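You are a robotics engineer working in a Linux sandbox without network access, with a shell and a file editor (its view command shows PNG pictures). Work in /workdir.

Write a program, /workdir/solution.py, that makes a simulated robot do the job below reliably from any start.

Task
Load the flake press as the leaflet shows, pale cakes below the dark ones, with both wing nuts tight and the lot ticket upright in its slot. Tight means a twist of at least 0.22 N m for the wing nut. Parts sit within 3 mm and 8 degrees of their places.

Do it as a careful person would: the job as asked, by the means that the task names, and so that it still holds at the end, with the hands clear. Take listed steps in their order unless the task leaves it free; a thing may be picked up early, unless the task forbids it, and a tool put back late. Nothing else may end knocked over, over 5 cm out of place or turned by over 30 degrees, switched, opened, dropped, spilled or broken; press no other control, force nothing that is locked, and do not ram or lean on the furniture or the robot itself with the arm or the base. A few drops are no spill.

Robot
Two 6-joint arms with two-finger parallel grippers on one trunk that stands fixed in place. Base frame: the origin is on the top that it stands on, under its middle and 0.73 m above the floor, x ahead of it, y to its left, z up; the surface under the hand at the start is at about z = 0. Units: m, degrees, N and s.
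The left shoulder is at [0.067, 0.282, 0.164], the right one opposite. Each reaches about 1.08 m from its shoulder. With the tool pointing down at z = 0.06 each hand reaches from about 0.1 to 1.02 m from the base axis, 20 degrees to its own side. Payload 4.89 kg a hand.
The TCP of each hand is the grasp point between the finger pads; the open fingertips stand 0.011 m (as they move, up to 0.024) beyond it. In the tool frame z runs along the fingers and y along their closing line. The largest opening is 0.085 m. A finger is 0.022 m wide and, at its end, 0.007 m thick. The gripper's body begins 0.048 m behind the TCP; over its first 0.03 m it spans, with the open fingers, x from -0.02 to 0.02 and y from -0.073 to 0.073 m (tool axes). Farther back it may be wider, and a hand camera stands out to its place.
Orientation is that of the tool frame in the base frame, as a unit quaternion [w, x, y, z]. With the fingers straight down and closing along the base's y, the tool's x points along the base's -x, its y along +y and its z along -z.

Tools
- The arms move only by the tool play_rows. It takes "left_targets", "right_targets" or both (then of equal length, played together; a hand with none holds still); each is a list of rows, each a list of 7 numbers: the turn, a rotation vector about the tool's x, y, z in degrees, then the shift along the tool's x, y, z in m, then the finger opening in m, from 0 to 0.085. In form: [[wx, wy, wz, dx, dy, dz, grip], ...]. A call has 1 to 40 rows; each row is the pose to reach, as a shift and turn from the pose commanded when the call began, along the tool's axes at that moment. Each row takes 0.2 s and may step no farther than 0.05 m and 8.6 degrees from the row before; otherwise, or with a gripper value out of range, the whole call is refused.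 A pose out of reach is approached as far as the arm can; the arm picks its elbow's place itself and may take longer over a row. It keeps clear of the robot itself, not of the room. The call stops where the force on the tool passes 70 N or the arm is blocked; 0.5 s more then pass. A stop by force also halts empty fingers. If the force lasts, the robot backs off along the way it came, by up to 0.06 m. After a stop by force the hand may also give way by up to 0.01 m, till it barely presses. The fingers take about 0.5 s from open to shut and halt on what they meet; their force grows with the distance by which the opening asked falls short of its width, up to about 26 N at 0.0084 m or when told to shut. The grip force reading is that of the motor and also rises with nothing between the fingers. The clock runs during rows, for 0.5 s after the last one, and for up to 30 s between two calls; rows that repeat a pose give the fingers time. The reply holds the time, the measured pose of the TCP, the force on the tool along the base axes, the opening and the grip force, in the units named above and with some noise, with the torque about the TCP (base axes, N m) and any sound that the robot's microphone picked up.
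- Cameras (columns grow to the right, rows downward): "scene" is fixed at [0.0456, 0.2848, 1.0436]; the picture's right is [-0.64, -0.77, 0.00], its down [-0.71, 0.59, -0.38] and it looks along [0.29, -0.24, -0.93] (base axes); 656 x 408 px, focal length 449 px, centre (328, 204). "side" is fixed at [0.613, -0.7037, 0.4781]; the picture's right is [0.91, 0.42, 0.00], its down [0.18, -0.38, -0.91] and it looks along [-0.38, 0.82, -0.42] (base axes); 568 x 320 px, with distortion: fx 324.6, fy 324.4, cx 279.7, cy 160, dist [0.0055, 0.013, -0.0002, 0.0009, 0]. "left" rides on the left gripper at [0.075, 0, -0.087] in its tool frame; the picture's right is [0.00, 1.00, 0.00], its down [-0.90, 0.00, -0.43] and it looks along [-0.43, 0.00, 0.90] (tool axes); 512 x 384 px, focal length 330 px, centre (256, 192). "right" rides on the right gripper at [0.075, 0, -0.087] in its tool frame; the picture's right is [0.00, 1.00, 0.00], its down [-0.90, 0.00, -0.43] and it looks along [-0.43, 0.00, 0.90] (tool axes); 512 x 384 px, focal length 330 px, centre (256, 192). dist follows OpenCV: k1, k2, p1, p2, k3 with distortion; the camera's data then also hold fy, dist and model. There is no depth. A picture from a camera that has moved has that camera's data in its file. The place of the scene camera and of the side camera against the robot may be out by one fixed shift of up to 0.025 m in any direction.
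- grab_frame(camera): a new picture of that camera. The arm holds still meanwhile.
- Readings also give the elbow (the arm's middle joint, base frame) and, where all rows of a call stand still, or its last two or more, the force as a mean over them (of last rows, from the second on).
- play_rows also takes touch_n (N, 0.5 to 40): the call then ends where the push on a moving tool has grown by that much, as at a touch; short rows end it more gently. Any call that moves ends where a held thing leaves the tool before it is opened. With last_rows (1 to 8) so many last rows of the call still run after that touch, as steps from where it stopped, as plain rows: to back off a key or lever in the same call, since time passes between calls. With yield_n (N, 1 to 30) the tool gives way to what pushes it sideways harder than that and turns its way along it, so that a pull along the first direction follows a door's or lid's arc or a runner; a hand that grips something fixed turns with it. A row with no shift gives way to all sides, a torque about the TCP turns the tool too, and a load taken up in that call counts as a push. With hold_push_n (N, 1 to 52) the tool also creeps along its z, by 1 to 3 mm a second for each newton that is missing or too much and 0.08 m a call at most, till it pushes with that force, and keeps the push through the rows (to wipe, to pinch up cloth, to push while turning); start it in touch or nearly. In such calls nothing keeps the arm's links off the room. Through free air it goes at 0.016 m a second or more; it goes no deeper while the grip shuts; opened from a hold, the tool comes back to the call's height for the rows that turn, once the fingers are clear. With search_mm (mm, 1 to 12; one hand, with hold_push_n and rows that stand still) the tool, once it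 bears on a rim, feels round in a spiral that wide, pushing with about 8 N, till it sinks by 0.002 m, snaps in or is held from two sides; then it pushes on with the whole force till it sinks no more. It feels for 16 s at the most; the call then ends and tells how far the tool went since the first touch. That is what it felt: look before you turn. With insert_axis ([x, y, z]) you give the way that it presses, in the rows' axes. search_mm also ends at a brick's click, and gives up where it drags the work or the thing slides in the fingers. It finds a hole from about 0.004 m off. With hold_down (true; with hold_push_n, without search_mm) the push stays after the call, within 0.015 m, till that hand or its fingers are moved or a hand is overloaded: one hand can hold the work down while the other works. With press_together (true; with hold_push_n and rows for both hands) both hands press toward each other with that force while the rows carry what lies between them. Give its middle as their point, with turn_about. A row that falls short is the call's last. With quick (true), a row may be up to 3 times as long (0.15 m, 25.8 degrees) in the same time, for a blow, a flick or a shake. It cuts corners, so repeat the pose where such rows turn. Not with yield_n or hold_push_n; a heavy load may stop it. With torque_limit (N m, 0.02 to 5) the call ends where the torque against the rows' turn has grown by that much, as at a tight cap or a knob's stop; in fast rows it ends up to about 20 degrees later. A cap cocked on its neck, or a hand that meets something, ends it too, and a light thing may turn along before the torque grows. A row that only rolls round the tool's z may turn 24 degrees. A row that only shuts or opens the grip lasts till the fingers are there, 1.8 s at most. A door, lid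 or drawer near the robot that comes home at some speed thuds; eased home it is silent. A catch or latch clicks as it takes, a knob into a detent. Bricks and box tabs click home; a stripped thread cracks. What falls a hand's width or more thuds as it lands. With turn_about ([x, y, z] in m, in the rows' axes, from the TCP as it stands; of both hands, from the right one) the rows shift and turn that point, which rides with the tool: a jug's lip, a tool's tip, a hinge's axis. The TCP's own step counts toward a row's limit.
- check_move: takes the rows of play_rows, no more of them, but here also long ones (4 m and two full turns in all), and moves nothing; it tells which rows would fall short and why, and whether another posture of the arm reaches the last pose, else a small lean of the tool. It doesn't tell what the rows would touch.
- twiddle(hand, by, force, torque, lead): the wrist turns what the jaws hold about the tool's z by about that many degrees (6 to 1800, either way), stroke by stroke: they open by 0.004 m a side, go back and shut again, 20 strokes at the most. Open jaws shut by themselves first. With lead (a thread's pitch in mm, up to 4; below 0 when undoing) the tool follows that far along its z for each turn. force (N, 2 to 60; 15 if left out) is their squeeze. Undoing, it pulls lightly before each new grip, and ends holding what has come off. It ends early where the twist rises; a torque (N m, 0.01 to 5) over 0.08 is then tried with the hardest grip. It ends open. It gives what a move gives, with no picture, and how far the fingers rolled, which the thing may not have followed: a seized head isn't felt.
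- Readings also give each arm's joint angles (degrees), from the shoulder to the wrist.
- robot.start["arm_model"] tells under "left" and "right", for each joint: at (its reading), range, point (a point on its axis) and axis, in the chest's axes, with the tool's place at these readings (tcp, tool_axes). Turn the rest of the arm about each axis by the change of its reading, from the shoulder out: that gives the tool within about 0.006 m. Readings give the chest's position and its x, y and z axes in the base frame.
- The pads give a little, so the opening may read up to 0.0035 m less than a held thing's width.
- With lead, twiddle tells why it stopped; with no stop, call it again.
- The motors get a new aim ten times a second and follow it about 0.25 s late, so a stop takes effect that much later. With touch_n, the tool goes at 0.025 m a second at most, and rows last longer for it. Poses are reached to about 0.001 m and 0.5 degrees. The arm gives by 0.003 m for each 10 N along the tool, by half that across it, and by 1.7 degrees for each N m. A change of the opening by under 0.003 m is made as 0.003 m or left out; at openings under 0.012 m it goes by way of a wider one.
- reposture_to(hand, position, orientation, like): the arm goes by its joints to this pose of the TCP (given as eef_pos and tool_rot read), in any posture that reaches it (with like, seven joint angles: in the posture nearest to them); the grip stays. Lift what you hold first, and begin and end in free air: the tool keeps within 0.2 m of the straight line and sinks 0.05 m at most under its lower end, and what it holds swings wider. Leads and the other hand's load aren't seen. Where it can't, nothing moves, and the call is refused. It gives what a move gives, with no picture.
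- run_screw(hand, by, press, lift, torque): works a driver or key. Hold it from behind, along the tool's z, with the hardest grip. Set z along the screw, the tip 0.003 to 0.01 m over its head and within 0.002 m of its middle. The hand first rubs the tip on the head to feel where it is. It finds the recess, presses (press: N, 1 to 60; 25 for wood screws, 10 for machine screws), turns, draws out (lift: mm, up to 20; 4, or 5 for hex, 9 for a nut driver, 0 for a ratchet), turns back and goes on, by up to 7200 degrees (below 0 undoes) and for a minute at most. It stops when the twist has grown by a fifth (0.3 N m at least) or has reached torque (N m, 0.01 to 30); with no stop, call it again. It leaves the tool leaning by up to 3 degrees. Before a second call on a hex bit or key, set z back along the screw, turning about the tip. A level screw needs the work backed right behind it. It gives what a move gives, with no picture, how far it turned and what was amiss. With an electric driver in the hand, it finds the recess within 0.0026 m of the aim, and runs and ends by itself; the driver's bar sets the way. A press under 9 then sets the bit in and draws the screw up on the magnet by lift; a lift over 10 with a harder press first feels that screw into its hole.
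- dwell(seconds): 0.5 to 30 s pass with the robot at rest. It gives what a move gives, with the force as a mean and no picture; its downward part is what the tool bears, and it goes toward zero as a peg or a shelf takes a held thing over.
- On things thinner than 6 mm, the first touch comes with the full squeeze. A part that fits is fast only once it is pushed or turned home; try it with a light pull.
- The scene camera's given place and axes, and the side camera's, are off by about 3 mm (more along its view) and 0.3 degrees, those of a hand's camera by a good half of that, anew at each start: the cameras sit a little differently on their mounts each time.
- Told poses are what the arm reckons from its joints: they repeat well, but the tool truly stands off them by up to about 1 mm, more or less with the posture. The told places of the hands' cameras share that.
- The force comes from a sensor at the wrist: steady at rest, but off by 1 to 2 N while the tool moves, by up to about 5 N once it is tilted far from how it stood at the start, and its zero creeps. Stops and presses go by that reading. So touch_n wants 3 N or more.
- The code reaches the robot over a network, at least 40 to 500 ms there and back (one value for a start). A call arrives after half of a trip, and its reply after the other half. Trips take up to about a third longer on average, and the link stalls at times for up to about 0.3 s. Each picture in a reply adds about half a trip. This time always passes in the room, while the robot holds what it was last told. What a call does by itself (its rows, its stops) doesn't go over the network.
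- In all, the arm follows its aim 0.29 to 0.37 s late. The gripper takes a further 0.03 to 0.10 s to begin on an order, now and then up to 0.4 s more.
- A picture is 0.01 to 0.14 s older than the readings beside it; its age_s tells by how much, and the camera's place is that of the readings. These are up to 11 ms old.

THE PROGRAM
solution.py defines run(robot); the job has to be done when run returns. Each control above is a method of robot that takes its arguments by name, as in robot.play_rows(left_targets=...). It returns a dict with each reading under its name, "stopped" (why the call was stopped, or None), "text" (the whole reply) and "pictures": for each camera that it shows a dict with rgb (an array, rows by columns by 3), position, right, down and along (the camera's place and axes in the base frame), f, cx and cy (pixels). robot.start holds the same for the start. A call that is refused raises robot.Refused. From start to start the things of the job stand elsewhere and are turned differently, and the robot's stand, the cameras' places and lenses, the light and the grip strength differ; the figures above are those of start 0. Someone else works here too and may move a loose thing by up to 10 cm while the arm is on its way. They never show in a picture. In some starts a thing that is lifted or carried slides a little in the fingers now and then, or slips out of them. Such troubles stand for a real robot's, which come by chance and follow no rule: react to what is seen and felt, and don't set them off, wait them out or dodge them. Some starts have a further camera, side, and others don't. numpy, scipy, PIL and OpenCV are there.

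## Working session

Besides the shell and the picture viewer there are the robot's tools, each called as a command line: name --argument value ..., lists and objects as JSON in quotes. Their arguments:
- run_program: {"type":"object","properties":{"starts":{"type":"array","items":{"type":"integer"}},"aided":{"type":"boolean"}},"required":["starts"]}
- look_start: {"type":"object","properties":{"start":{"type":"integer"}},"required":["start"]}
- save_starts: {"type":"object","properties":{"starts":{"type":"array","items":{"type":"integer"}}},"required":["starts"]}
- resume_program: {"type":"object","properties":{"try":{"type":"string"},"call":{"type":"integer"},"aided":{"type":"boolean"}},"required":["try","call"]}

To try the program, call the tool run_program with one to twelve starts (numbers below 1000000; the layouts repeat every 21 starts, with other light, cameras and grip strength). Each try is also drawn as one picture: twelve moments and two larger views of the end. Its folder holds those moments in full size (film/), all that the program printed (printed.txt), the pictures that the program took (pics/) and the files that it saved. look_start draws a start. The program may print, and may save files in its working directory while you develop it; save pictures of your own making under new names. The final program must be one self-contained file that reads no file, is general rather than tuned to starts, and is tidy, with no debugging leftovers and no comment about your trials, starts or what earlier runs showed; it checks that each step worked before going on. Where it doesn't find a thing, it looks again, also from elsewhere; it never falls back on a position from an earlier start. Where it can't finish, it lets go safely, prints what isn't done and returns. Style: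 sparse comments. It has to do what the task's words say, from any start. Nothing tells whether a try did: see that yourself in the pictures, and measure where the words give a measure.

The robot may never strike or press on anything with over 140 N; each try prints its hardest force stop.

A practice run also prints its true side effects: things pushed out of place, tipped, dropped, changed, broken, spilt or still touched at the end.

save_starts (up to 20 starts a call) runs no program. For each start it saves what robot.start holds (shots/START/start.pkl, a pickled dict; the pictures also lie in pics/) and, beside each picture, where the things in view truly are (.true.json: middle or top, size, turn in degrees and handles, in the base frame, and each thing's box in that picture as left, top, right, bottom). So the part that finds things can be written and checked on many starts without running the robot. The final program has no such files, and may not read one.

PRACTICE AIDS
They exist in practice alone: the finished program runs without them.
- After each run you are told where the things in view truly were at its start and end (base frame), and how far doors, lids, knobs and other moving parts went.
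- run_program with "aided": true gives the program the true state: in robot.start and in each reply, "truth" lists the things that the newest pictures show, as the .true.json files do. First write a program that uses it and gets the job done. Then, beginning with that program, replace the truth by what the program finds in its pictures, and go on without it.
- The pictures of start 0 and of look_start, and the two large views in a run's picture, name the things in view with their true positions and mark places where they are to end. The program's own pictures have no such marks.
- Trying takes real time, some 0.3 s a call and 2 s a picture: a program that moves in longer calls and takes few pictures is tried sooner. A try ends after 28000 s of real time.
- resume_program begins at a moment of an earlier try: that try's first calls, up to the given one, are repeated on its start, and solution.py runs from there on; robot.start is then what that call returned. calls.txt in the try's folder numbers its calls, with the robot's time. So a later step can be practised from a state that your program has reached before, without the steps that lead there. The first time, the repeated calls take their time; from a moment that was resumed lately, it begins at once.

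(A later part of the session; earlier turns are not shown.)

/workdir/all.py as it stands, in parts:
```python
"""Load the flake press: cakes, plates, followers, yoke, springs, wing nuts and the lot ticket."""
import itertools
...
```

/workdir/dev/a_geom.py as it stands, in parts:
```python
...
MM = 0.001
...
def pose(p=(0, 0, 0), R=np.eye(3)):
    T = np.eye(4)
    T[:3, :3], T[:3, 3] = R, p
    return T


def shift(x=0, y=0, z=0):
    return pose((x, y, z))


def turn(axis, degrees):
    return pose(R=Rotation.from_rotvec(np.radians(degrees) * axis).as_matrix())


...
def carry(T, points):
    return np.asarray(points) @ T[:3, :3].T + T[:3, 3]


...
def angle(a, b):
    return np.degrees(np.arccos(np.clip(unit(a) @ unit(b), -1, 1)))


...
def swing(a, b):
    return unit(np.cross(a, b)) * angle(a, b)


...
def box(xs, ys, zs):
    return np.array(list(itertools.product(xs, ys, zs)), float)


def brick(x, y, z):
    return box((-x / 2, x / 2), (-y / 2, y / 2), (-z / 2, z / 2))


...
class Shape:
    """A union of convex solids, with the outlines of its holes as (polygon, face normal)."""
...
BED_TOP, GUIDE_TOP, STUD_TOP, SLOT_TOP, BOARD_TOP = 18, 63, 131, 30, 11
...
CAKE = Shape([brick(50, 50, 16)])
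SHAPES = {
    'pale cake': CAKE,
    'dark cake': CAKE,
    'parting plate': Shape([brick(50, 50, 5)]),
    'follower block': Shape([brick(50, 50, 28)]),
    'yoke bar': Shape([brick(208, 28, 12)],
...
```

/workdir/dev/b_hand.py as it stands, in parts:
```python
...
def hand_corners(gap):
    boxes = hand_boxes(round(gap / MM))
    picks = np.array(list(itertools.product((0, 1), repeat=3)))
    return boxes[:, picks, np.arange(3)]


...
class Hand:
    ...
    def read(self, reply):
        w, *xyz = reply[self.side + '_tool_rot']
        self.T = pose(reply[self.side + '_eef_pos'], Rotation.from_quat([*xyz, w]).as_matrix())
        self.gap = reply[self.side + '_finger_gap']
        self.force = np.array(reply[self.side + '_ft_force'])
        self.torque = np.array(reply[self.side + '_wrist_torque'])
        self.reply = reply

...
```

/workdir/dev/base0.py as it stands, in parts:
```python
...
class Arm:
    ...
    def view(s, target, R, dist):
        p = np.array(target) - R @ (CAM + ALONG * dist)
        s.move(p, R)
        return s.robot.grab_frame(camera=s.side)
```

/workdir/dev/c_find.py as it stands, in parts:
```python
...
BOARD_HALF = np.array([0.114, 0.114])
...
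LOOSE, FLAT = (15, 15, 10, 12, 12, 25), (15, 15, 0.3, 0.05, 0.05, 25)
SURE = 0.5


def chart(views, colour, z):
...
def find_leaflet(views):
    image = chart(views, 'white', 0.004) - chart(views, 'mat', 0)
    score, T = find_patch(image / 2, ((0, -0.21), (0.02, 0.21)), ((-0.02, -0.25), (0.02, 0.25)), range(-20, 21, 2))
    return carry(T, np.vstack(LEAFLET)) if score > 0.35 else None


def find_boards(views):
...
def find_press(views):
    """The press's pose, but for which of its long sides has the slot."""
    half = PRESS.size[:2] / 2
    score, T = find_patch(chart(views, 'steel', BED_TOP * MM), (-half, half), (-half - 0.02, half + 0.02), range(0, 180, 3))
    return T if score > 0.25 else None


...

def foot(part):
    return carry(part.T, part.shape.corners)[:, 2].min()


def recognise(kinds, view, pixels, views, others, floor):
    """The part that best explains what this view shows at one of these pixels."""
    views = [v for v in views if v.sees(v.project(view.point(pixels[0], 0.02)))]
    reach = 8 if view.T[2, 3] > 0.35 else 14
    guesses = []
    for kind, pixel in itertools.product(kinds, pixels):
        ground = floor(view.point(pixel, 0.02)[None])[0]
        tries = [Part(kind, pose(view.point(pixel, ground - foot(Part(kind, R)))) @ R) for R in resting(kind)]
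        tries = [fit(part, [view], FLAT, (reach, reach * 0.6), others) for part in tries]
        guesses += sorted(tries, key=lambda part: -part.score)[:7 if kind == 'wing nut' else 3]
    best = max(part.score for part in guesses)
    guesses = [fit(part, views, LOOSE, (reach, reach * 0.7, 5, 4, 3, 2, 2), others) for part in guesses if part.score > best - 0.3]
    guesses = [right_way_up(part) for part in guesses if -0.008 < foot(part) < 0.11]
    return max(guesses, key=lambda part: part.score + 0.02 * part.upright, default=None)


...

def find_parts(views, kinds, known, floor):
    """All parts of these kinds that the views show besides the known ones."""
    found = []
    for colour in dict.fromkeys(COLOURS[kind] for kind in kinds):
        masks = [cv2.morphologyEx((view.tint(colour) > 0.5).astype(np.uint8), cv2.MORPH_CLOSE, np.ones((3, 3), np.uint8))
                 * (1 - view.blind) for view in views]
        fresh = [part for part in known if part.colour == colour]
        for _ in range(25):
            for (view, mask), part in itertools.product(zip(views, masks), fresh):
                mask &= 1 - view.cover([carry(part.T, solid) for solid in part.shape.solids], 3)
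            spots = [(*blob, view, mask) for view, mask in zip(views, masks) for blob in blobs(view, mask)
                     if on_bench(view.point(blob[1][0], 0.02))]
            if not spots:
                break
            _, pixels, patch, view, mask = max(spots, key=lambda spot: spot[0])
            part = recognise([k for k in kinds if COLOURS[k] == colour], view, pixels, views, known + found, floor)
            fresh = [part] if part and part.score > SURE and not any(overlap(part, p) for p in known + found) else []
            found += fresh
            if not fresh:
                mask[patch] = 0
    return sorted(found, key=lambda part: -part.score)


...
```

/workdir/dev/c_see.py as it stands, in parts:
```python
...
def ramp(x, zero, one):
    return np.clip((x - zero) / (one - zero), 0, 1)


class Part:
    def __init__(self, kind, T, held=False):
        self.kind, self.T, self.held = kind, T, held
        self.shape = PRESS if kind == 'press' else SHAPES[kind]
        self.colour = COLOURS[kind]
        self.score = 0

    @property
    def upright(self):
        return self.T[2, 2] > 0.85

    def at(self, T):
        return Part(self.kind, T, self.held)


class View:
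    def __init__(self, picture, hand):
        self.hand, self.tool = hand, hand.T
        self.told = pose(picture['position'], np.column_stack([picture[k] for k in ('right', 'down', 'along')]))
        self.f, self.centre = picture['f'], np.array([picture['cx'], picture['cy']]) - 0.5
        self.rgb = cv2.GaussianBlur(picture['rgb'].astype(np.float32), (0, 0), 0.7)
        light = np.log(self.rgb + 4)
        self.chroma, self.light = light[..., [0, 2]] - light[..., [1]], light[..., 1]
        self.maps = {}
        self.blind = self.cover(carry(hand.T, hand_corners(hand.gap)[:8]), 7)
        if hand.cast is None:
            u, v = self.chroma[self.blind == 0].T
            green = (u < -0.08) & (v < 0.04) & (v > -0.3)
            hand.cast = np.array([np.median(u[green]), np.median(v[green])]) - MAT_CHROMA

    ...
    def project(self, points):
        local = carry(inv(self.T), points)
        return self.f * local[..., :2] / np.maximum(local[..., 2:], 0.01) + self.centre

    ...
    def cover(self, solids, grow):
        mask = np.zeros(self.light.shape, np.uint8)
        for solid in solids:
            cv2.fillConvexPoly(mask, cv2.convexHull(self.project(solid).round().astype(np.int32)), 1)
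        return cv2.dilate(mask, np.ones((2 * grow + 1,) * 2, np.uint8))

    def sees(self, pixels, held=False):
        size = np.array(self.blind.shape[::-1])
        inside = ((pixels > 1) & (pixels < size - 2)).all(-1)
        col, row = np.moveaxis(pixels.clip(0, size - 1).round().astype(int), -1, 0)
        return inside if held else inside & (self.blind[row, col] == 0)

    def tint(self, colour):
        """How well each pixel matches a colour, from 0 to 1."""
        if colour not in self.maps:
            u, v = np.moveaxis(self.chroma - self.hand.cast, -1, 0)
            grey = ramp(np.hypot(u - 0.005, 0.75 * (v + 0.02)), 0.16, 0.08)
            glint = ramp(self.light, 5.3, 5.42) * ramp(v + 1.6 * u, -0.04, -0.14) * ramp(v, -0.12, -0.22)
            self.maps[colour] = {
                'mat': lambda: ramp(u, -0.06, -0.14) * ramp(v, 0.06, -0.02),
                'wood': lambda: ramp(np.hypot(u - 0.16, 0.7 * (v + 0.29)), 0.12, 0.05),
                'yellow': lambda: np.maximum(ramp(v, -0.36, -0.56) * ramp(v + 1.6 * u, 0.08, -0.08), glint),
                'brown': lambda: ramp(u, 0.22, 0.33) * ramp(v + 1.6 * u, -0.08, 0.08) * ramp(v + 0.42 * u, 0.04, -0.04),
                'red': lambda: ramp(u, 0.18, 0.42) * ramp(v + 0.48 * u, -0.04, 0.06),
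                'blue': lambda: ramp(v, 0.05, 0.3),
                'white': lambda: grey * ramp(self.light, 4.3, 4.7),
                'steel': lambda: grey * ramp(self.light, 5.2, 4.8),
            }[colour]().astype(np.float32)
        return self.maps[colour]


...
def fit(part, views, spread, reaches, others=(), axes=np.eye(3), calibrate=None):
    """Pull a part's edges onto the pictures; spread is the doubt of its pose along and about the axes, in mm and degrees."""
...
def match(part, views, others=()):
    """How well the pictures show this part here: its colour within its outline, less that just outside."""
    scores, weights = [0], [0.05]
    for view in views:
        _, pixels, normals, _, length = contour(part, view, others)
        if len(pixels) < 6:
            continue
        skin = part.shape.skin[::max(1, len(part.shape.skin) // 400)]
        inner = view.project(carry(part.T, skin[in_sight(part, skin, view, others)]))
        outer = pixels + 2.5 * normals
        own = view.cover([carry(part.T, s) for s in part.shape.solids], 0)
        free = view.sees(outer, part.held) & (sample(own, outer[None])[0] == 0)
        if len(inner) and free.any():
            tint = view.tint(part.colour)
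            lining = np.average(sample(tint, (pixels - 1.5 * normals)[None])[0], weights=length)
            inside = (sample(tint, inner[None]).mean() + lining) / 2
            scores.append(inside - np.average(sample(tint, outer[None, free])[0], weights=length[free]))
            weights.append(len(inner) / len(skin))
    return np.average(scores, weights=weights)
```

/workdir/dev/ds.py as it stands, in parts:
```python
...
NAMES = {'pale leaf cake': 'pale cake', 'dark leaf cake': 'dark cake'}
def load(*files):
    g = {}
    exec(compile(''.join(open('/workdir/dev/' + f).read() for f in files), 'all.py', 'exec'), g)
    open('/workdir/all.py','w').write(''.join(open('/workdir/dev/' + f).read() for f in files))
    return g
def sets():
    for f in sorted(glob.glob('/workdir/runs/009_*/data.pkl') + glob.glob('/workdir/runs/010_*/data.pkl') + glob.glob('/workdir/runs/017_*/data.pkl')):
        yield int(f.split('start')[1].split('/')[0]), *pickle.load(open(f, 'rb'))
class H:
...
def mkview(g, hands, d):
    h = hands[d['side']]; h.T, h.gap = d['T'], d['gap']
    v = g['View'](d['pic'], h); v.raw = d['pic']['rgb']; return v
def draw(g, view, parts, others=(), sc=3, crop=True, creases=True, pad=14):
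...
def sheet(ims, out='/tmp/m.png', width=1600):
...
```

View /tmp/m.png

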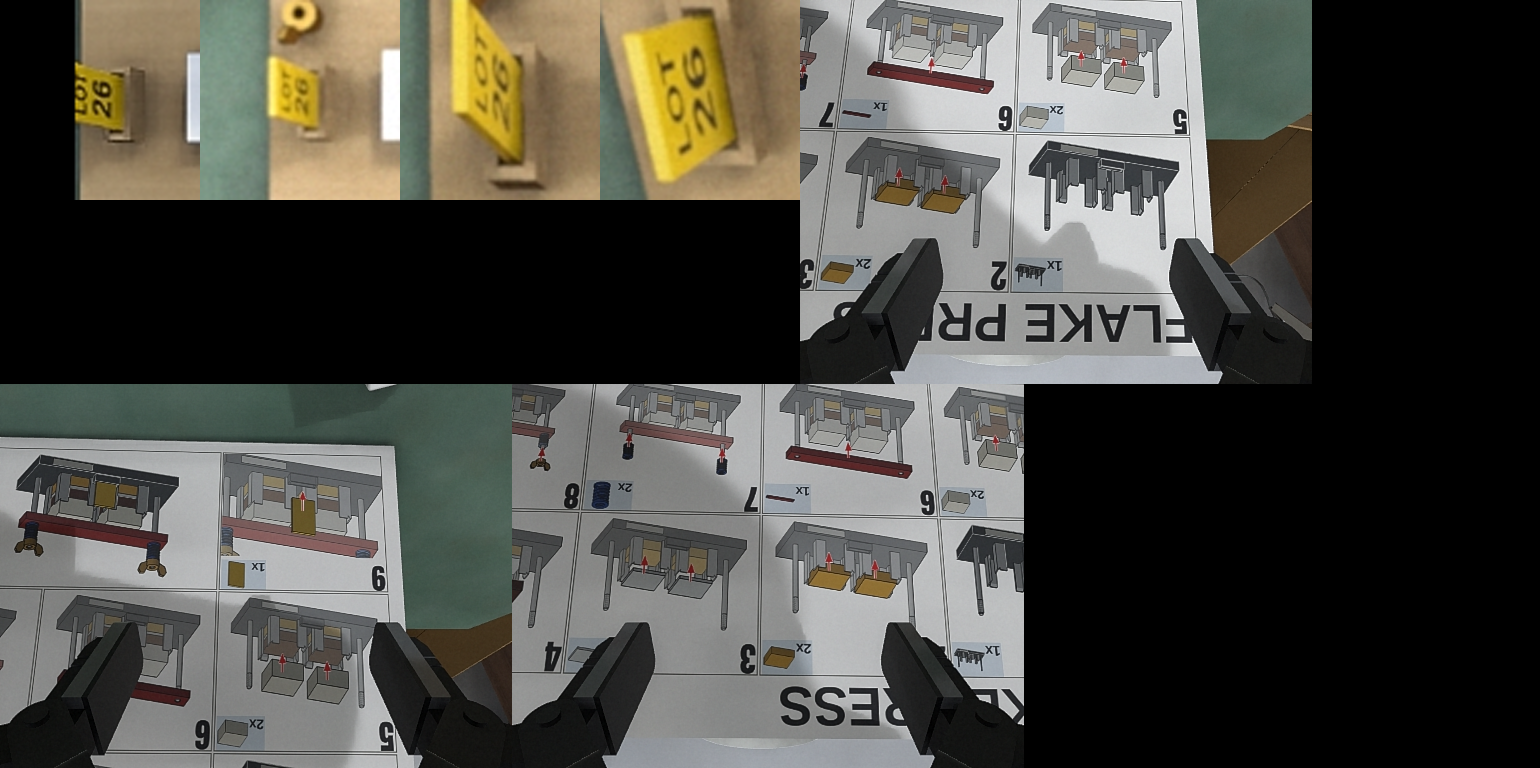

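```bash
cd /workdir && cat > /tmp/t6.py <<'E'
import sys,time; sys.path.insert(0,'/workdir/dev')
from ds import *
import json,cv2
ims=[]
for f in sorted(glob.glob('/workdir/shots/*/pics/*side*.true.json')):
    t=json.load(open(f)); t=t['things'] if isinstance(t,dict) else t
    for x in t:
        if x['name']=='lot ticket':
            b=[v for k,v in x.items() if 'box' in k][0]; im=cv2.imread(f.replace('.true.json','.png')); cx,cy=int((b[0]+b[2])/2),int((b[1]+b[3])/2)
            ims.append(cv2.resize(np.pad(im,((30,30),(30,30),(0,0)))[cy:cy+60,cx:cx+60],None,fx=4,fy=4,interpolation=cv2.INTER_CUBIC)); print(f,x['yaw'],x['centre'])
sheet(ims[:6],width=1440)
E
python3 /tmp/t6.py; ls shots/0/pics
```

```text
/workdir/shots/0/pics/000_side.true.json 180.0 [0.315, -0.235, 0.036]
/workdir/shots/1/pics/000_side.true.json 180.0 [0.315, -0.335, 0.036]
/workdir/shots/10/pics/000_side.true.json -178.0 [0.317, -0.329, 0.036]
/workdir/shots/11/pics/000_side.true.json 177.0 [0.314, -0.333, 0.036]
/workdir/shots/12/pics/000_side.true.json -178.0 [0.312, -0.241, 0.036]
/workdir/shots/13/pics/000_side.true.json 176.0 [0.312, -0.332, 0.036]
/workdir/shots/14/pics/000_side.true.json -180.0 [0.315, -0.335, 0.036]
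/workdir/shots/15/pics/000_side.true.json -178.0 [0.315, -0.285, 0.036]
/workdir/shots/16/pics/000_side.true.json -173.0 [0.329, -0.232, 0.036]
/workdir/shots/17/pics/000_side.true.json -176.0 [0.322, -0.343, 0.036]
/workdir/shots/18/pics/000_side.true.json 176.0 [0.306, -0.186, 0.036]
/workdir/shots/19/pics/000_side.true.json 179.0 [0.318, -0.342, 0.036]
/workdir/shots/2/pics/000_side.true.json 180.0 [0.315, -0.335, 0.036]
/workdir/shots/20/pics/000_side.true.json 180.0 [0.315, -0.335, 0.036]
/workdir/shots/3/pics/000_side.true.json 180.0 [0.315, -0.335, 0.036]
/workdir/shots/4/pics/000_side.true.json -180.0 [0.315, -0.235, 0.036]
/workdir/shots/5/pics/000_side.true.json -180.0 [0.315, -0.335, 0.036]
/workdir/shots/6/pics/000_side.true.json 180.0 [0.315, -0.385, 0.036]
/workdir/shots/7/pics/000_side.true.json 180.0 [0.315, -0.235, 0.036]
/workdir/shots/8/pics/000_side.true.json -178.0 [0.319, -0.22, 0.036]
/workdir/shots/9/pics/000_side.true.json 180.0 [0.315, -0.235, 0.036]
000_left.json
000_left.png
000_left.true.json
000_right.json
000_right.png
000_right.true.json
000_scene.json
000_scene.png
000_scene.true.json
000_side.json
000_side.png
000_side.true.json
```

View /tmp/m.png

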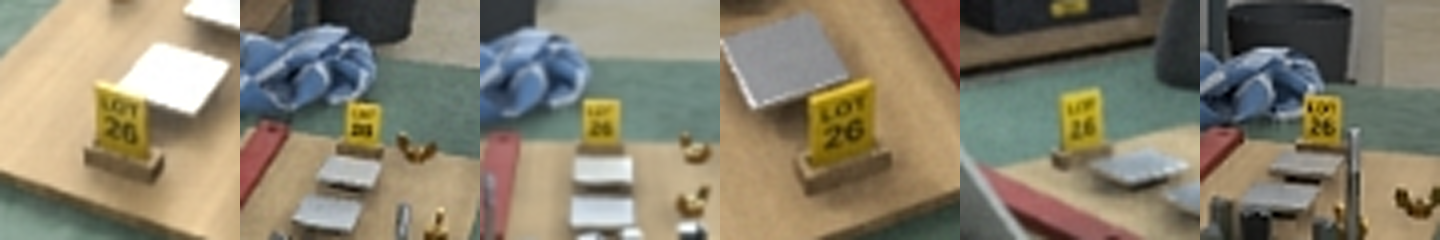

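```bash
cd /workdir/dev && python3 - <<'E'
s=open('c_see.py').read()
s=s.replace("""        self.blind = self.cover(carry(hand.T, hand_corners(hand.gap)[:8]), 7)
""","""        self.blind = self.cover(carry(hand.T, hand_corners(hand.gap)[:8]), 7)
        if hand.load:
            self.blind |= self.cover(hand.load.at(hand.T @ hand.load.T).solids, 10)
""")
s=s.replace("""    def at(self, T):
        return Part(self.kind, T, self.held)
""","""    @property
    def solids(self):
        return [carry(self.T, solid) for solid in self.shape.solids]

    @property
    def skin(self):
        return carry(self.T, self.shape.skin)

    @property
    def foot(self):
        return carry(self.T, self.shape.corners)[:, 2].min()

    def at(self, T):
        return Part(self.kind, T, self.held)
""")
s=s.replace("own = view.cover([carry(part.T, s) for s in part.shape.solids], 0)","own = view.cover(part.solids, 0)")
open('c_see.py','w').write(s)

s=open('c_find.py').read()
s=s.replace('''def foot(part):
    return carry(part.T, part.shape.corners)[:, 2].min()


''','''def settle(part, views, others):
    """Fit the part again as resting on what lies under it, and level if it nearly is."""
    upward = max((s * axis for axis in part.T[:3, :3].T for s in (1, -1)), key=lambda axis: axis[2])
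    slack = 6 if views[0].T[2, 3] > 0.35 else 4
    T = part.T
    if angle(upward, Z) < 1.6 * slack:
        T = pose(T[:3, 3], (turn(swing(upward, Z), 1) @ T)[:3, :3])
    drop = min((level * MM - part.at(T).foot for level in LEVELS), key=abs)
    if abs(drop) > slack * MM:
        return part
    rested = fit(part.at(shift(z=drop) @ T), views, FLAT, (5, 3, 2, 2), others)
    return rested if rested.score > part.score - 0.06 else part


''')
s=s.replace("ground - foot(Part(kind, R))","ground - Part(kind, R).foot").replace("-0.008 < foot(part) < 0.11","-0.008 < part.foot < 0.14")
s=s.replace("""    return max(guesses, key=lambda part: part.score + 0.02 * part.upright, default=None)
""","""    guesses = [settle(part, views, others) for part in guesses]
    return max(guesses, key=lambda part: part.score + 0.04 * part.upright, default=None)
""")
s=s.replace("view.cover([carry(part.T, solid) for solid in part.shape.solids], 3)","view.cover(part.solids, 3)")
s=s.replace("SURE = 0.5\n","SURE = 0.5\nLEVELS = (0, BOARD_TOP, BOARD_TOP + 9)\n")
s=s.replace('''def find_parts(''','''def cloth(view):
    """Where a view from above shows more blue in one piece than two springs would."""
    blue = cv2.morphologyEx((view.tint('blue') > 0.5).astype(np.uint8), cv2.MORPH_CLOSE, np.ones((11, 11), np.uint8))
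    _, labels, stats, _ = cv2.connectedComponentsWithStats(blue)
    large = stats[:, cv2.CC_STAT_AREA] * (view.T[2, 3] / view.f) ** 2 > 0.003
    return cv2.dilate(blue * large[labels], np.ones((9, 9), np.uint8))


def find_parts(''')
open('c_find.py','w').write(s)
E
cat > /tmp/t3.py <<'E'
import sys,time; sys.path.insert(0,'/workdir/dev')
from ds import *
g=load('a_geom.py','b_hand.py','c_see.py','c_find.py'); globals().update(g)
want=[int(a) for a in sys.argv[1:]]
for st,truth,data in sets():
    if want and st not in want: continue
    hands={s:H(s) for s in('left','right')}
    V=[(l,c,mkview(g,hands,d)) for l,c,d in data]
    S=[v for l,c,v in V if l=='survey']; t0=time.time()
    lf=find_leaflet(S); 
    for v in S: v.blind|=v.cover([lf],4)|cloth(v)
    B=find_boards(S); P=find_press(S); t1=time.time()
    tp=[t for t in truth if t['name']=='press bed'][0]
    def floor(p):
        z=np.zeros(len(p))
        for T in B: z[(np.abs(carry(inv(T),p)[:,:2])<BOARD_HALF).all(1)]=0.011
        return z
    press=fit(Part('press',P),S,FLAT,(6,4,3,2))
    F=find_parts(S,list(SHAPES),[press],floor); print('==',st,'time',round(t1-t0,1),round(time.time()-t1,1),'press',round(press.score,2))
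    for s,h in hands.items():
        vs=[v for l,c,v in V if l=='press' and v.hand is h]
        p=fit(Part('press',shift(*tp['centre'][:2])@turn(Z,tp['yaw'])),vs,FLAT,(8,6,4,3,3,2,2,1.5),calibrate=h)
    used=set();o=[]
    for t in truth:
        k=NAMES.get(t['name'],t['name'])
        if k not in SHAPES: continue
        p=min(F,key=lambda p:norm(p.T[:3,3]-t['centre'])); used.add(id(p)); e=(p.T[:3,3]-t['centre'])*1000; tilt=angle(p.T[:3,2],Z)
        bad=p.kind!=k or norm(e)>4 or abs(tilt-t['tilt'])>8 or p.score<0.65
        if bad: print('   ',k,'->',p.kind,e.round(1),round(tilt),t['tilt'],round(p.score,2))
        vs=[v for l,c,v in V if l==t['name'] and c==t['centre']]
        if vs and p.kind==k:
            oth=[press]+[q for q in F if q is not p]
            q=fit(p,vs,LOOSE,(14,10,7,5,4,3,2,2),oth); r=settle(q,vs,oth)
            print('       close',k,len(vs),((q.T[:3,3]-t['centre'])*1000).round(1),round(angle(q.T[:3,2],Z)),round(q.score,2),'|',((r.T[:3,3]-t['centre'])*1000).round(1),round(angle(r.T[:3,2],Z)),t['tilt'],round(r.score,2))
    for p in F:
        if id(p) not in used: print('    extra',p.kind,p.T[:3,3].round(3),round(p.score,2))
E
cd /workdir; (python3 /tmp/t3.py 0 22 25 27 > /tmp/o1 2>&1 &  python3 /tmp/t3.py 28 29 30 35 > /tmp/o2 2>&1; wait); cat /tmp/o1 /tmp/o2
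```

```text
== 0 time 2.2 17.9 press 0.76
    dark cake -> dark cake [-1.1  0.2  0.1] 0 0 0.62
       close dark cake 2 [-0.   0.5  0.2] 1 0.48 | [0.  0.5 0.1] 0 0 0.48
       close parting plate 2 [ 1.8  0.3 -0.1] 5 0.9 | [ 1.8  0.3 -0.1] 5 0 0.9
       close follower block 2 [0.3 0.4 0.2] 2 0.76 | [0.1 0.5 0.3] 0 0 0.71
       close die spring 2 [-0.   0.5  1.4] 0 0.83 | [0.1 0.5 0.5] 0 0 0.79
       close pale cake 2 [0.3 0.4 1. ] 19 0.74 | [0.1 0.4 0.7] 19 19 0.75
    dark cake -> dark cake [-1.   0.4  0.1] 0 0 0.59
       close yoke bar 2 [1.3 0.3 0.2] 1 0.83 | [1.2 0.3 0.1] 0 0 0.83
       close lot ticket 2 [-1.7  0.2  0.9] 7 0.66 | [-1.7  0.2  1.6] 7 0 0.66
       close wing nut 2 [ 1.   0.9 -0.3] 123 0.71 | [0.9 0.9 0.3] 123 122 0.68
== 22 time 2.1 17.8 press 0.76
       close pale cake 2 [ 0.2 -0.5  0.3] 19 0.77 | [ 0.1 -0.5  0.2] 19 19 0.77
    dark cake -> die spring [22.2 72.9  5.1] 0 0 0.68
       close parting plate 2 [ 0.7 -0.3 -0.7] 3 0.92 | [ 0.4 -0.3 -1. ] 0 0 0.88
       close follower block 2 [-0.1  0.2 -0.8] 15 0.88 | [-0.1  0.2 -0.8] 15 15 0.88
       close die spring 2 [-0.5 -0.2  1. ] 0 0.86 | [-0.4 -0.1  0.3] 0 0 0.85
    dark cake -> dark cake [ 0.5 -0.5  0.4] 0 0 0.55
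       close yoke bar 2 [ 0.4 -0.1  0.1] 1 0.81 | [ 0.3 -0.2  0.1] 0 0 0.81
       close lot ticket 2 [-1.9 -0.4  0.7] 6 0.6 | [-1.9 -0.4  0.7] 6 0 0.6
       close wing nut 2 [ 0.4 -0.3 -1.5] 1 0.76 | [ 0.5 -0.3 -0.9] 0 0 0.75
    wing nut -> wing nut [-2.1 -0.4 -0.2] 0 0 0.64
== 25 time 2.0 17.9 press 0.82
       close pale cake 2 [ 1.2 -0.6 -0.2] 1 0.75 | [ 1.2 -0.7 -0.1] 0 0 0.75
    dark cake -> dark cake [ 1.   2.1 -4.8] 4 0 0.53
       close dark cake 2 [ 1.5 -0.3 -0.8] 5 0.52 | [ 1.3 -0.3 -0.2] 0 0 0.47
       close parting plate 2 [ 0.7 -0.5  0.1] 5 0.93 | [ 0.4 -0.5 -0.8] 0 0 0.88
       close follower block 2 [ 1.2 -0.7  0.2] 2 0.82 | [ 0.9 -0.6  0.2] 0 0 0.78
    dark cake -> dark cake [-0.2  1.8 -6.6] 10 0 0.5
       close die spring 2 [ 1.4 -0.9  1.2] 89 0.79 | [ 1.8 -0.9  0.3] 89 90 0.78
       close yoke bar 2 [ 0.6 -0.4  0.2] 2 0.8 | [ 0.5 -0.4  0.2] 0 0 0.79
       close lot ticket 2 [-1.6 -1.1  8.3] 6 0.68 | [ 1.1 -0.9  9. ] 0 0 0.63
       close wing nut 2 [ 0.4 -0.6 -1.2] 1 0.82 | [ 0.3 -0.6 -0.7] 0 0 0.82
    wing nut -> wing nut [ 1.1 -1.4 -0.7] 0 0 0.65
== 27 time 2.3 18.9 press 0.78
       close pale cake 2 [ 0.4 -0.1 -0.1] 1 0.72 | [ 0.5 -0.1 -0. ] 0 0 0.71
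       close dark cake 2 [ 0.4 -0.1  0.2] 1 0.48 | [ 0.5 -0.1  0.1] 0 0 0.49
    parting plate -> parting plate [-2.1 -4.  -0.2] 0 0 0.91
       close parting plate 2 [ 0.7 -1.  -0.7] 5 0.91 | [ 0.7 -1.  -0.7] 5 0 0.91
       close follower block 2 [ 0.8 -0.4  0.5] 17 0.83 | [ 0.9 -0.4  0.2] 17 17 0.83
       close die spring 2 [ 0.6 -0.2  0.7] 0 0.85 | [ 0.8 -0.3  0.2] 0 0 0.85
    dark cake -> dark cake [-1.2 -1.1 -0.4] 0 0 0.64
    parting plate -> parting plate [-2.1 -4.4 -0.3] 0 0 0.91
    yoke bar -> yoke bar [-2.3 -4.   0.2] 0 0 0.82
       close yoke bar 2 [ 0.4 -0.8 -0.5] 1 0.83 | [ 0.3 -0.9 -0.3] 0 0 0.83
    lot ticket -> lot ticket [-1.5 -4.5  0.2] 0 0 0.89
       close lot ticket 2 [-2.4 -0.8  0.8] 7 0.61 | [-2.2 -0.8  1.7] 7 0 0.62
    wing nut -> wing nut [-2.2 -5.  -0.2] 0 0 0.7
    wing nut -> wing nut [-2.1 -5.2  0.8] 124 122 0.7
       close wing nut 2 [ 0.6 -1.6 -0.4] 124 0.72 | [ 0.7 -1.6  0. ] 124 122 0.71
== 28 time 2.3 18.5 press 0.77
       close pale cake 2 [-0.   0.4  0.2] 1 0.72 | [-0.2  0.4 -0.1] 0 0 0.71
    dark cake -> dark cake [ 2.7 -1.4 -0.1] 0 0 0.51
       close dark cake 2 [ 0.6  0.2 -0.4] 0 0.46 | [ 0.6  0.2 -0.2] 0 0 0.45
       close parting plate 2 [-0.  -0.5 -0.2] 6 0.92 | [-0.  -0.5 -0.2] 6 0 0.92
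       close die spring 2 [1.  0.1 1. ] 90 0.81 | [1.2 0.1 0.1] 90 90 0.8
    dark cake -> dark cake [ 2.9 -1.   0.2] 0 0 0.5
       close follower block 2 [0.9 0.7 0.3] 20 0.82 | [0.8 0.7 0.5] 20 18 0.81
       close yoke bar 2 [-0.7 -0.4  0.1] 1 0.78 | [-0.8 -0.4  0.1] 0 0 0.79
       close lot ticket 2 [-2.1 -0.8  0. ] 5 0.67 | [-0.5 -0.4 -0. ] 0 0 0.69
    wing nut -> wing nut [ 0.4 -0.6 -0.1] 0 0 0.62
       close wing nut 2 [-0.1 -0.8 -1.5] 1 0.79 | [-0.2 -0.8 -0.9] 0 0 0.79
== 29 time 2.0 17.7 press 0.73
    dark cake -> dark cake [ 1.2 -3.4 -0.1] 0 0 0.63
       close dark cake 2 [ 0.2 -0.5  0. ] 0 0.54 | [ 0.3 -0.5  0. ] 0 0 0.54
    parting plate -> parting plate [-0.4  1.7  4.1] 3 0 0.91
       close parting plate 2 [ 0.1  0.8 -0. ] 4 0.91 | [ 0.1  0.8 -0. ] 4 0 0.91
       close die spring 2 [-0.4 -0.4  1.3] 0 0.84 | [-0.3 -0.4  0.4] 0 0 0.83
       close pale cake 2 [ 0.1  0.3 -0.9] 17 0.81 | [ 0.2  0.3 -0.7] 17 17 0.81
    dark cake -> dark cake [ 0.5 -2.8 -0.2] 0 0 0.61
       close follower block 2 [ 0.2  0.1 -0.5] 21 0.82 | [ 0.2  0.1 -0.2] 21 20 0.81
       close yoke bar 2 [-0.4  0.2  0.3] 0 0.79 | [-0.4  0.2  0.2] 0 0 0.79
       close lot ticket 2 [-0.9 -0.6  0.3] 4 0.67 | [-0.9 -0.6  0.3] 4 0 0.67
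    wing nut -> wing nut [0.7 0.1 4. ] 2 0 0.71
       close wing nut 2 [ 0.5  0.6 -0. ] 123 0.67 | [0.5 0.5 0.2] 123 122 0.66
== 30 time 2.0 18.8 press 0.74
       close pale cake 2 [-1.1 -0.1  0.8] 1 0.71 | [-1.4 -0.1  0.2] 0 0 0.71
    dark cake -> pale cake [24.3 87.6  0.2] 0 0 0.77
       close parting plate 2 [-0.7  0.7  0. ] 4 0.93 | [-0.9  0.6 -0.7] 0 0 0.88
    follower block -> parting plate [-0.  -0.  12.9] 1 0 0.83
       close die spring 2 [-1.  -0.5  0.8] 0 0.87 | [-0.9 -0.4  0.3] 0 0 0.85
    dark cake -> die spring [70.  23.1  5.1] 0 0 0.76
       close yoke bar 2 [-1.   0.6 -0.4] 1 0.83 | [-1.1  0.5 -0.2] 0 0 0.83
       close lot ticket 2 [-3.4  1.   0.8] 7 0.65 | [-3.3  0.9  1.6] 7 0 0.7
    wing nut -> wing nut [ 75.6 -34.   12.6] 0 90 0.67
       close wing nut 2 [ 77.7 -32.7  12.1] 1 0.81 | [ 77.6 -32.7  12.3] 0 90 0.8
== 35 time 2.2 17.8 press 0.8
       close pale cake 2 [-0.8 -0.3 -0.3] 1 0.73 | [-0.9 -0.3 -0.2] 0 0 0.72
    dark cake -> pale cake [-77.1  20.8  -0.2] 0 0 0.77
       close parting plate 2 [ 0.1  0.3 -1.7] 1 0.85 | [-0.2  0.3 -1.1] 0 0 0.84
    die spring -> die spring [ 1.7 -1.9  4.5] 89 90 0.83
       close die spring 2 [-0.4 -0.2  0.6] 90 0.75 | [-0.3 -0.2  0.1] 90 90 0.75
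    dark cake -> dark cake [ 0.8 -2.1  0.5] 0 0 0.51
       close follower block 2 [-0.6 -0.  -0.4] 16 0.88 | [-0.6 -0.  -0.4] 16 16 0.88
    die spring -> die spring [ 0.4 -1.9  3.9] 1 0 0.8
       close yoke bar 2 [-0.2  0.3  0. ] 0 0.86 | [-0.2  0.2  0. ] 0 0 0.85
       close lot ticket 2 [-2.4  0.6  0.8] 6 0.67 | [-0.3  0.3 -0. ] 0 0 0.65
       close wing nut 2 [-0.2  0.2 -1.1] 1 0.8 | [-0.3  0.2 -0.8] 0 0 0.81
    extra parting plate [ 0.276 -0.091  0.026] 0.66
```

```bash
cd /workdir && cat > /tmp/t7.py <<'E'
import sys,time; sys.path.insert(0,'/workdir/dev')
from ds import *
g=load('a_geom.py','b_hand.py','c_see.py','c_find.py'); globals().update(g)
ims=[]
for st,truth,data in sets():
    if st not in (28,30): continue
    hands={s:H(s) for s in('left','right')}
    V=[(l,c,mkview(g,hands,d)) for l,c,d in data]
    tp=[t for t in truth if t['name']=='press bed'][0]
    for s,h in hands.items():
        vs=[v for l,c,v in V if l=='press' and v.hand is h]
        p=fit(Part('press',shift(*tp['centre'][:2])@turn(Z,tp['yaw'])),vs,FLAT,(8,6,4,3,3,2,2,1.5),calibrate=h)
    for t in truth:
        k=NAMES.get(t['name'],t['name'])
        vs=[v for l,c,v in V if l==t['name'] and c==t['centre']]
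        if vs and (k in('dark cake','parting plate') and st==28 or k=='wing nut' and st==30):
            p=Part(k,pose(t['centre'])@turn(Z,t['yaw']))
            if k!='wing nut': p=fit(p,vs,FLAT,(4,3,2))
            else:
                S=[v for l,c,v in V if l=='survey']
                p=recognise([k],vs[0],[vs[0].project(np.array(t['centre']))],vs,[],lambda p:np.zeros(len(p))); print(p.T,p.score,[round(match(p,[v]),2) for v in S])
            for v in vs:
                ims.append(draw(g,v,[p],sc=3)); raw=v.raw; v.raw=np.dstack([(v.tint(p.colour)*255).astype(np.uint8)]*3); ims.append(draw(g,v,[p],sc=3)); v.raw=raw
sheet(ims)
E
python3 /tmp/t7.py
```

```text
[[-0.0244985  -0.00153679 -0.99969869  0.17887339]
 [-0.9309274   0.3645257   0.02225283 -0.17162489]
 [ 0.36438166  0.93119206 -0.01036097  0.00889584]
 [ 0.          0.          0.          1.        ]] 0.7541170613394381 [np.float64(0.0), np.float64(0.62), np.float64(0.35), np.float64(0.32)]
```

View /tmp/m.png

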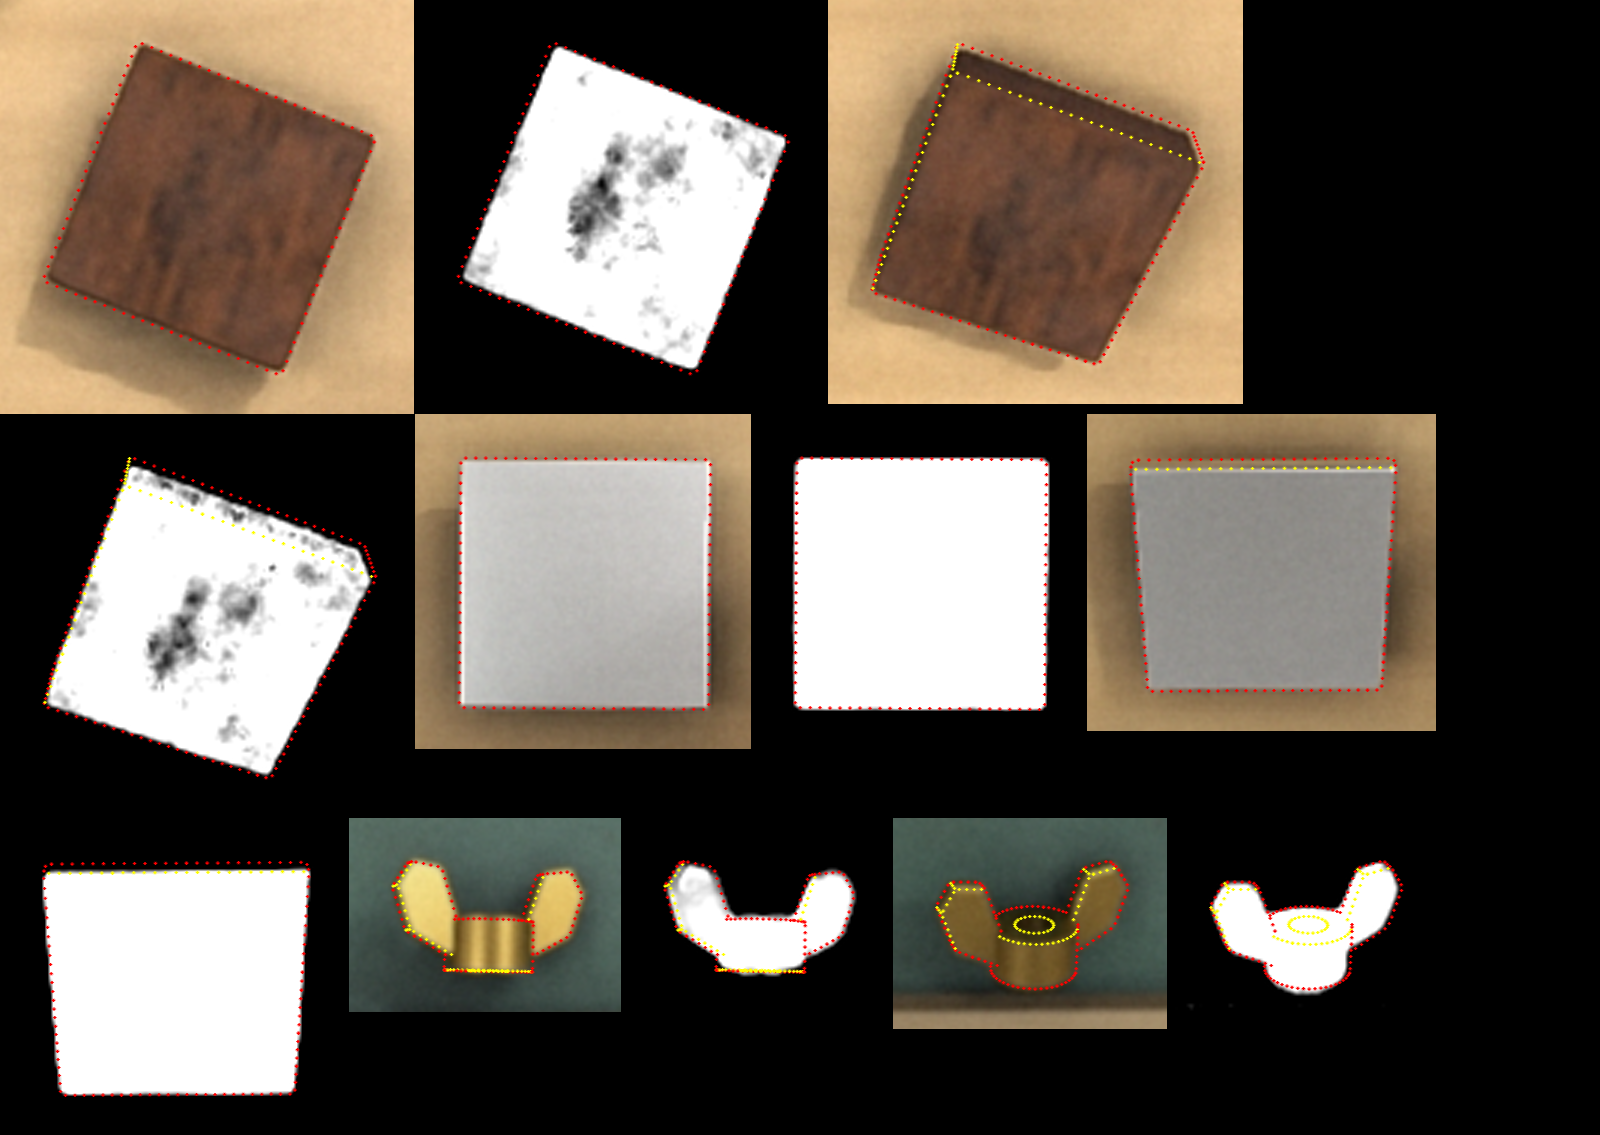

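```bash
cd /workdir && python3 - <<'E'
s=open('dev/c_see.py').read()
s=s.replace("ramp(u, 0.22, 0.33) * ramp(v + 1.6","ramp(u, 0.18, 0.29) * ramp(v + 1.6")
s=s.replace("(pixels - 1.5 * normals)","(pixels - (3 if part.shape is CAKE else 1.5) * normals)")
open('dev/c_see.py','w').write(s)
s=open('dev/a_geom.py').read()
s=s.replace("""    'parting plate': Shape([brick(50, 50, 5)]),
""","""    'parting plate': Shape([np.vstack([box((-25, 25), (-25, 25), [2.5]), brick(34, 34, 5)])]),  # only its top shows
""")
open('dev/a_geom.py','w').write(s)
E
cat > /tmp/t7.py <<'E'
import sys,time; sys.path.insert(0,'/workdir/dev')
from ds import *
g=load('a_geom.py','b_hand.py','c_see.py','c_find.py'); globals().update(g)
ims=[]
for st,truth,data in sets():
    hands={s:H(s) for s in('left','right')}
    V=[(l,c,mkview(g,hands,d)) for l,c,d in data]
    S=[v for l,c,v in V if l=='survey']
    for t in truth:
        if t['name']=='wing nut' and st in (30,25,28,22):
            for v in S:
                c=v.project(np.array(t['centre']))
                if not v.sees(c): continue
                x,y=c.round().astype(int)
                a=np.pad(v.raw,((20,20),(20,20),(0,0)))[y:y+40,x:x+40,::-1]; b=np.pad((v.tint('yellow')*255).astype(np.uint8),20)[y:y+40,x:x+40]
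                ims.append(cv2.resize(np.hstack([a,np.dstack([b]*3)]),None,fx=4,fy=4,interpolation=cv2.INTER_NEAREST))
                if st==30 and t['tilt']:
                    ch=(v.chroma-v.hand.cast)[y-8:y+8,x-16:x+16]; L=v.light[y-8:y+8,x-16:x+16]; m=L>np.percentile(L,85)
                    print(np.percentile(ch[m],[10,50,90],axis=0).T.round(2).tolist(),np.percentile(L[m],[10,50,90]).round(2))
    print(st,[np.percentile(v.light[v.tint('wood')>0.8],99.5).round(2) for v in S])
sheet(ims)
E
python3 /tmp/t7.py
```

```text
0 [np.float32(5.18), np.float32(5.12), np.float32(5.17), np.float32(5.21)]
22 [np.float32(5.2), np.float32(5.21), np.float32(5.24), np.float32(5.31)]
25 [np.float32(5.26), np.float32(5.15), np.float32(5.27), np.float32(5.3)]
27 [np.float32(5.2), np.float32(5.22), np.float32(5.23), np.float32(5.24)]
28 [np.float32(5.22), np.float32(5.23), np.float32(5.35), np.float32(5.25)]
29 [np.float32(5.2), np.float32(5.26), np.float32(5.21), np.float32(5.27)]
[[0.07, 0.16, 0.21], [-0.69, -0.55, -0.3]] [5.12 5.15 5.45]
[[0.06, 0.09, 0.14], [-0.54, -0.46, -0.28]] [5.21 5.3  5.41]
[[0.01, 0.02, 0.03], [-0.26, -0.15, -0.08]] [5.46 5.53 5.55]
30 [np.float32(5.22), np.float32(5.28), np.float32(5.07), np.float32(5.18)]
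35 [np.float32(5.22), np.float32(5.26), np.float32(5.32), np.float32(5.27)]
```

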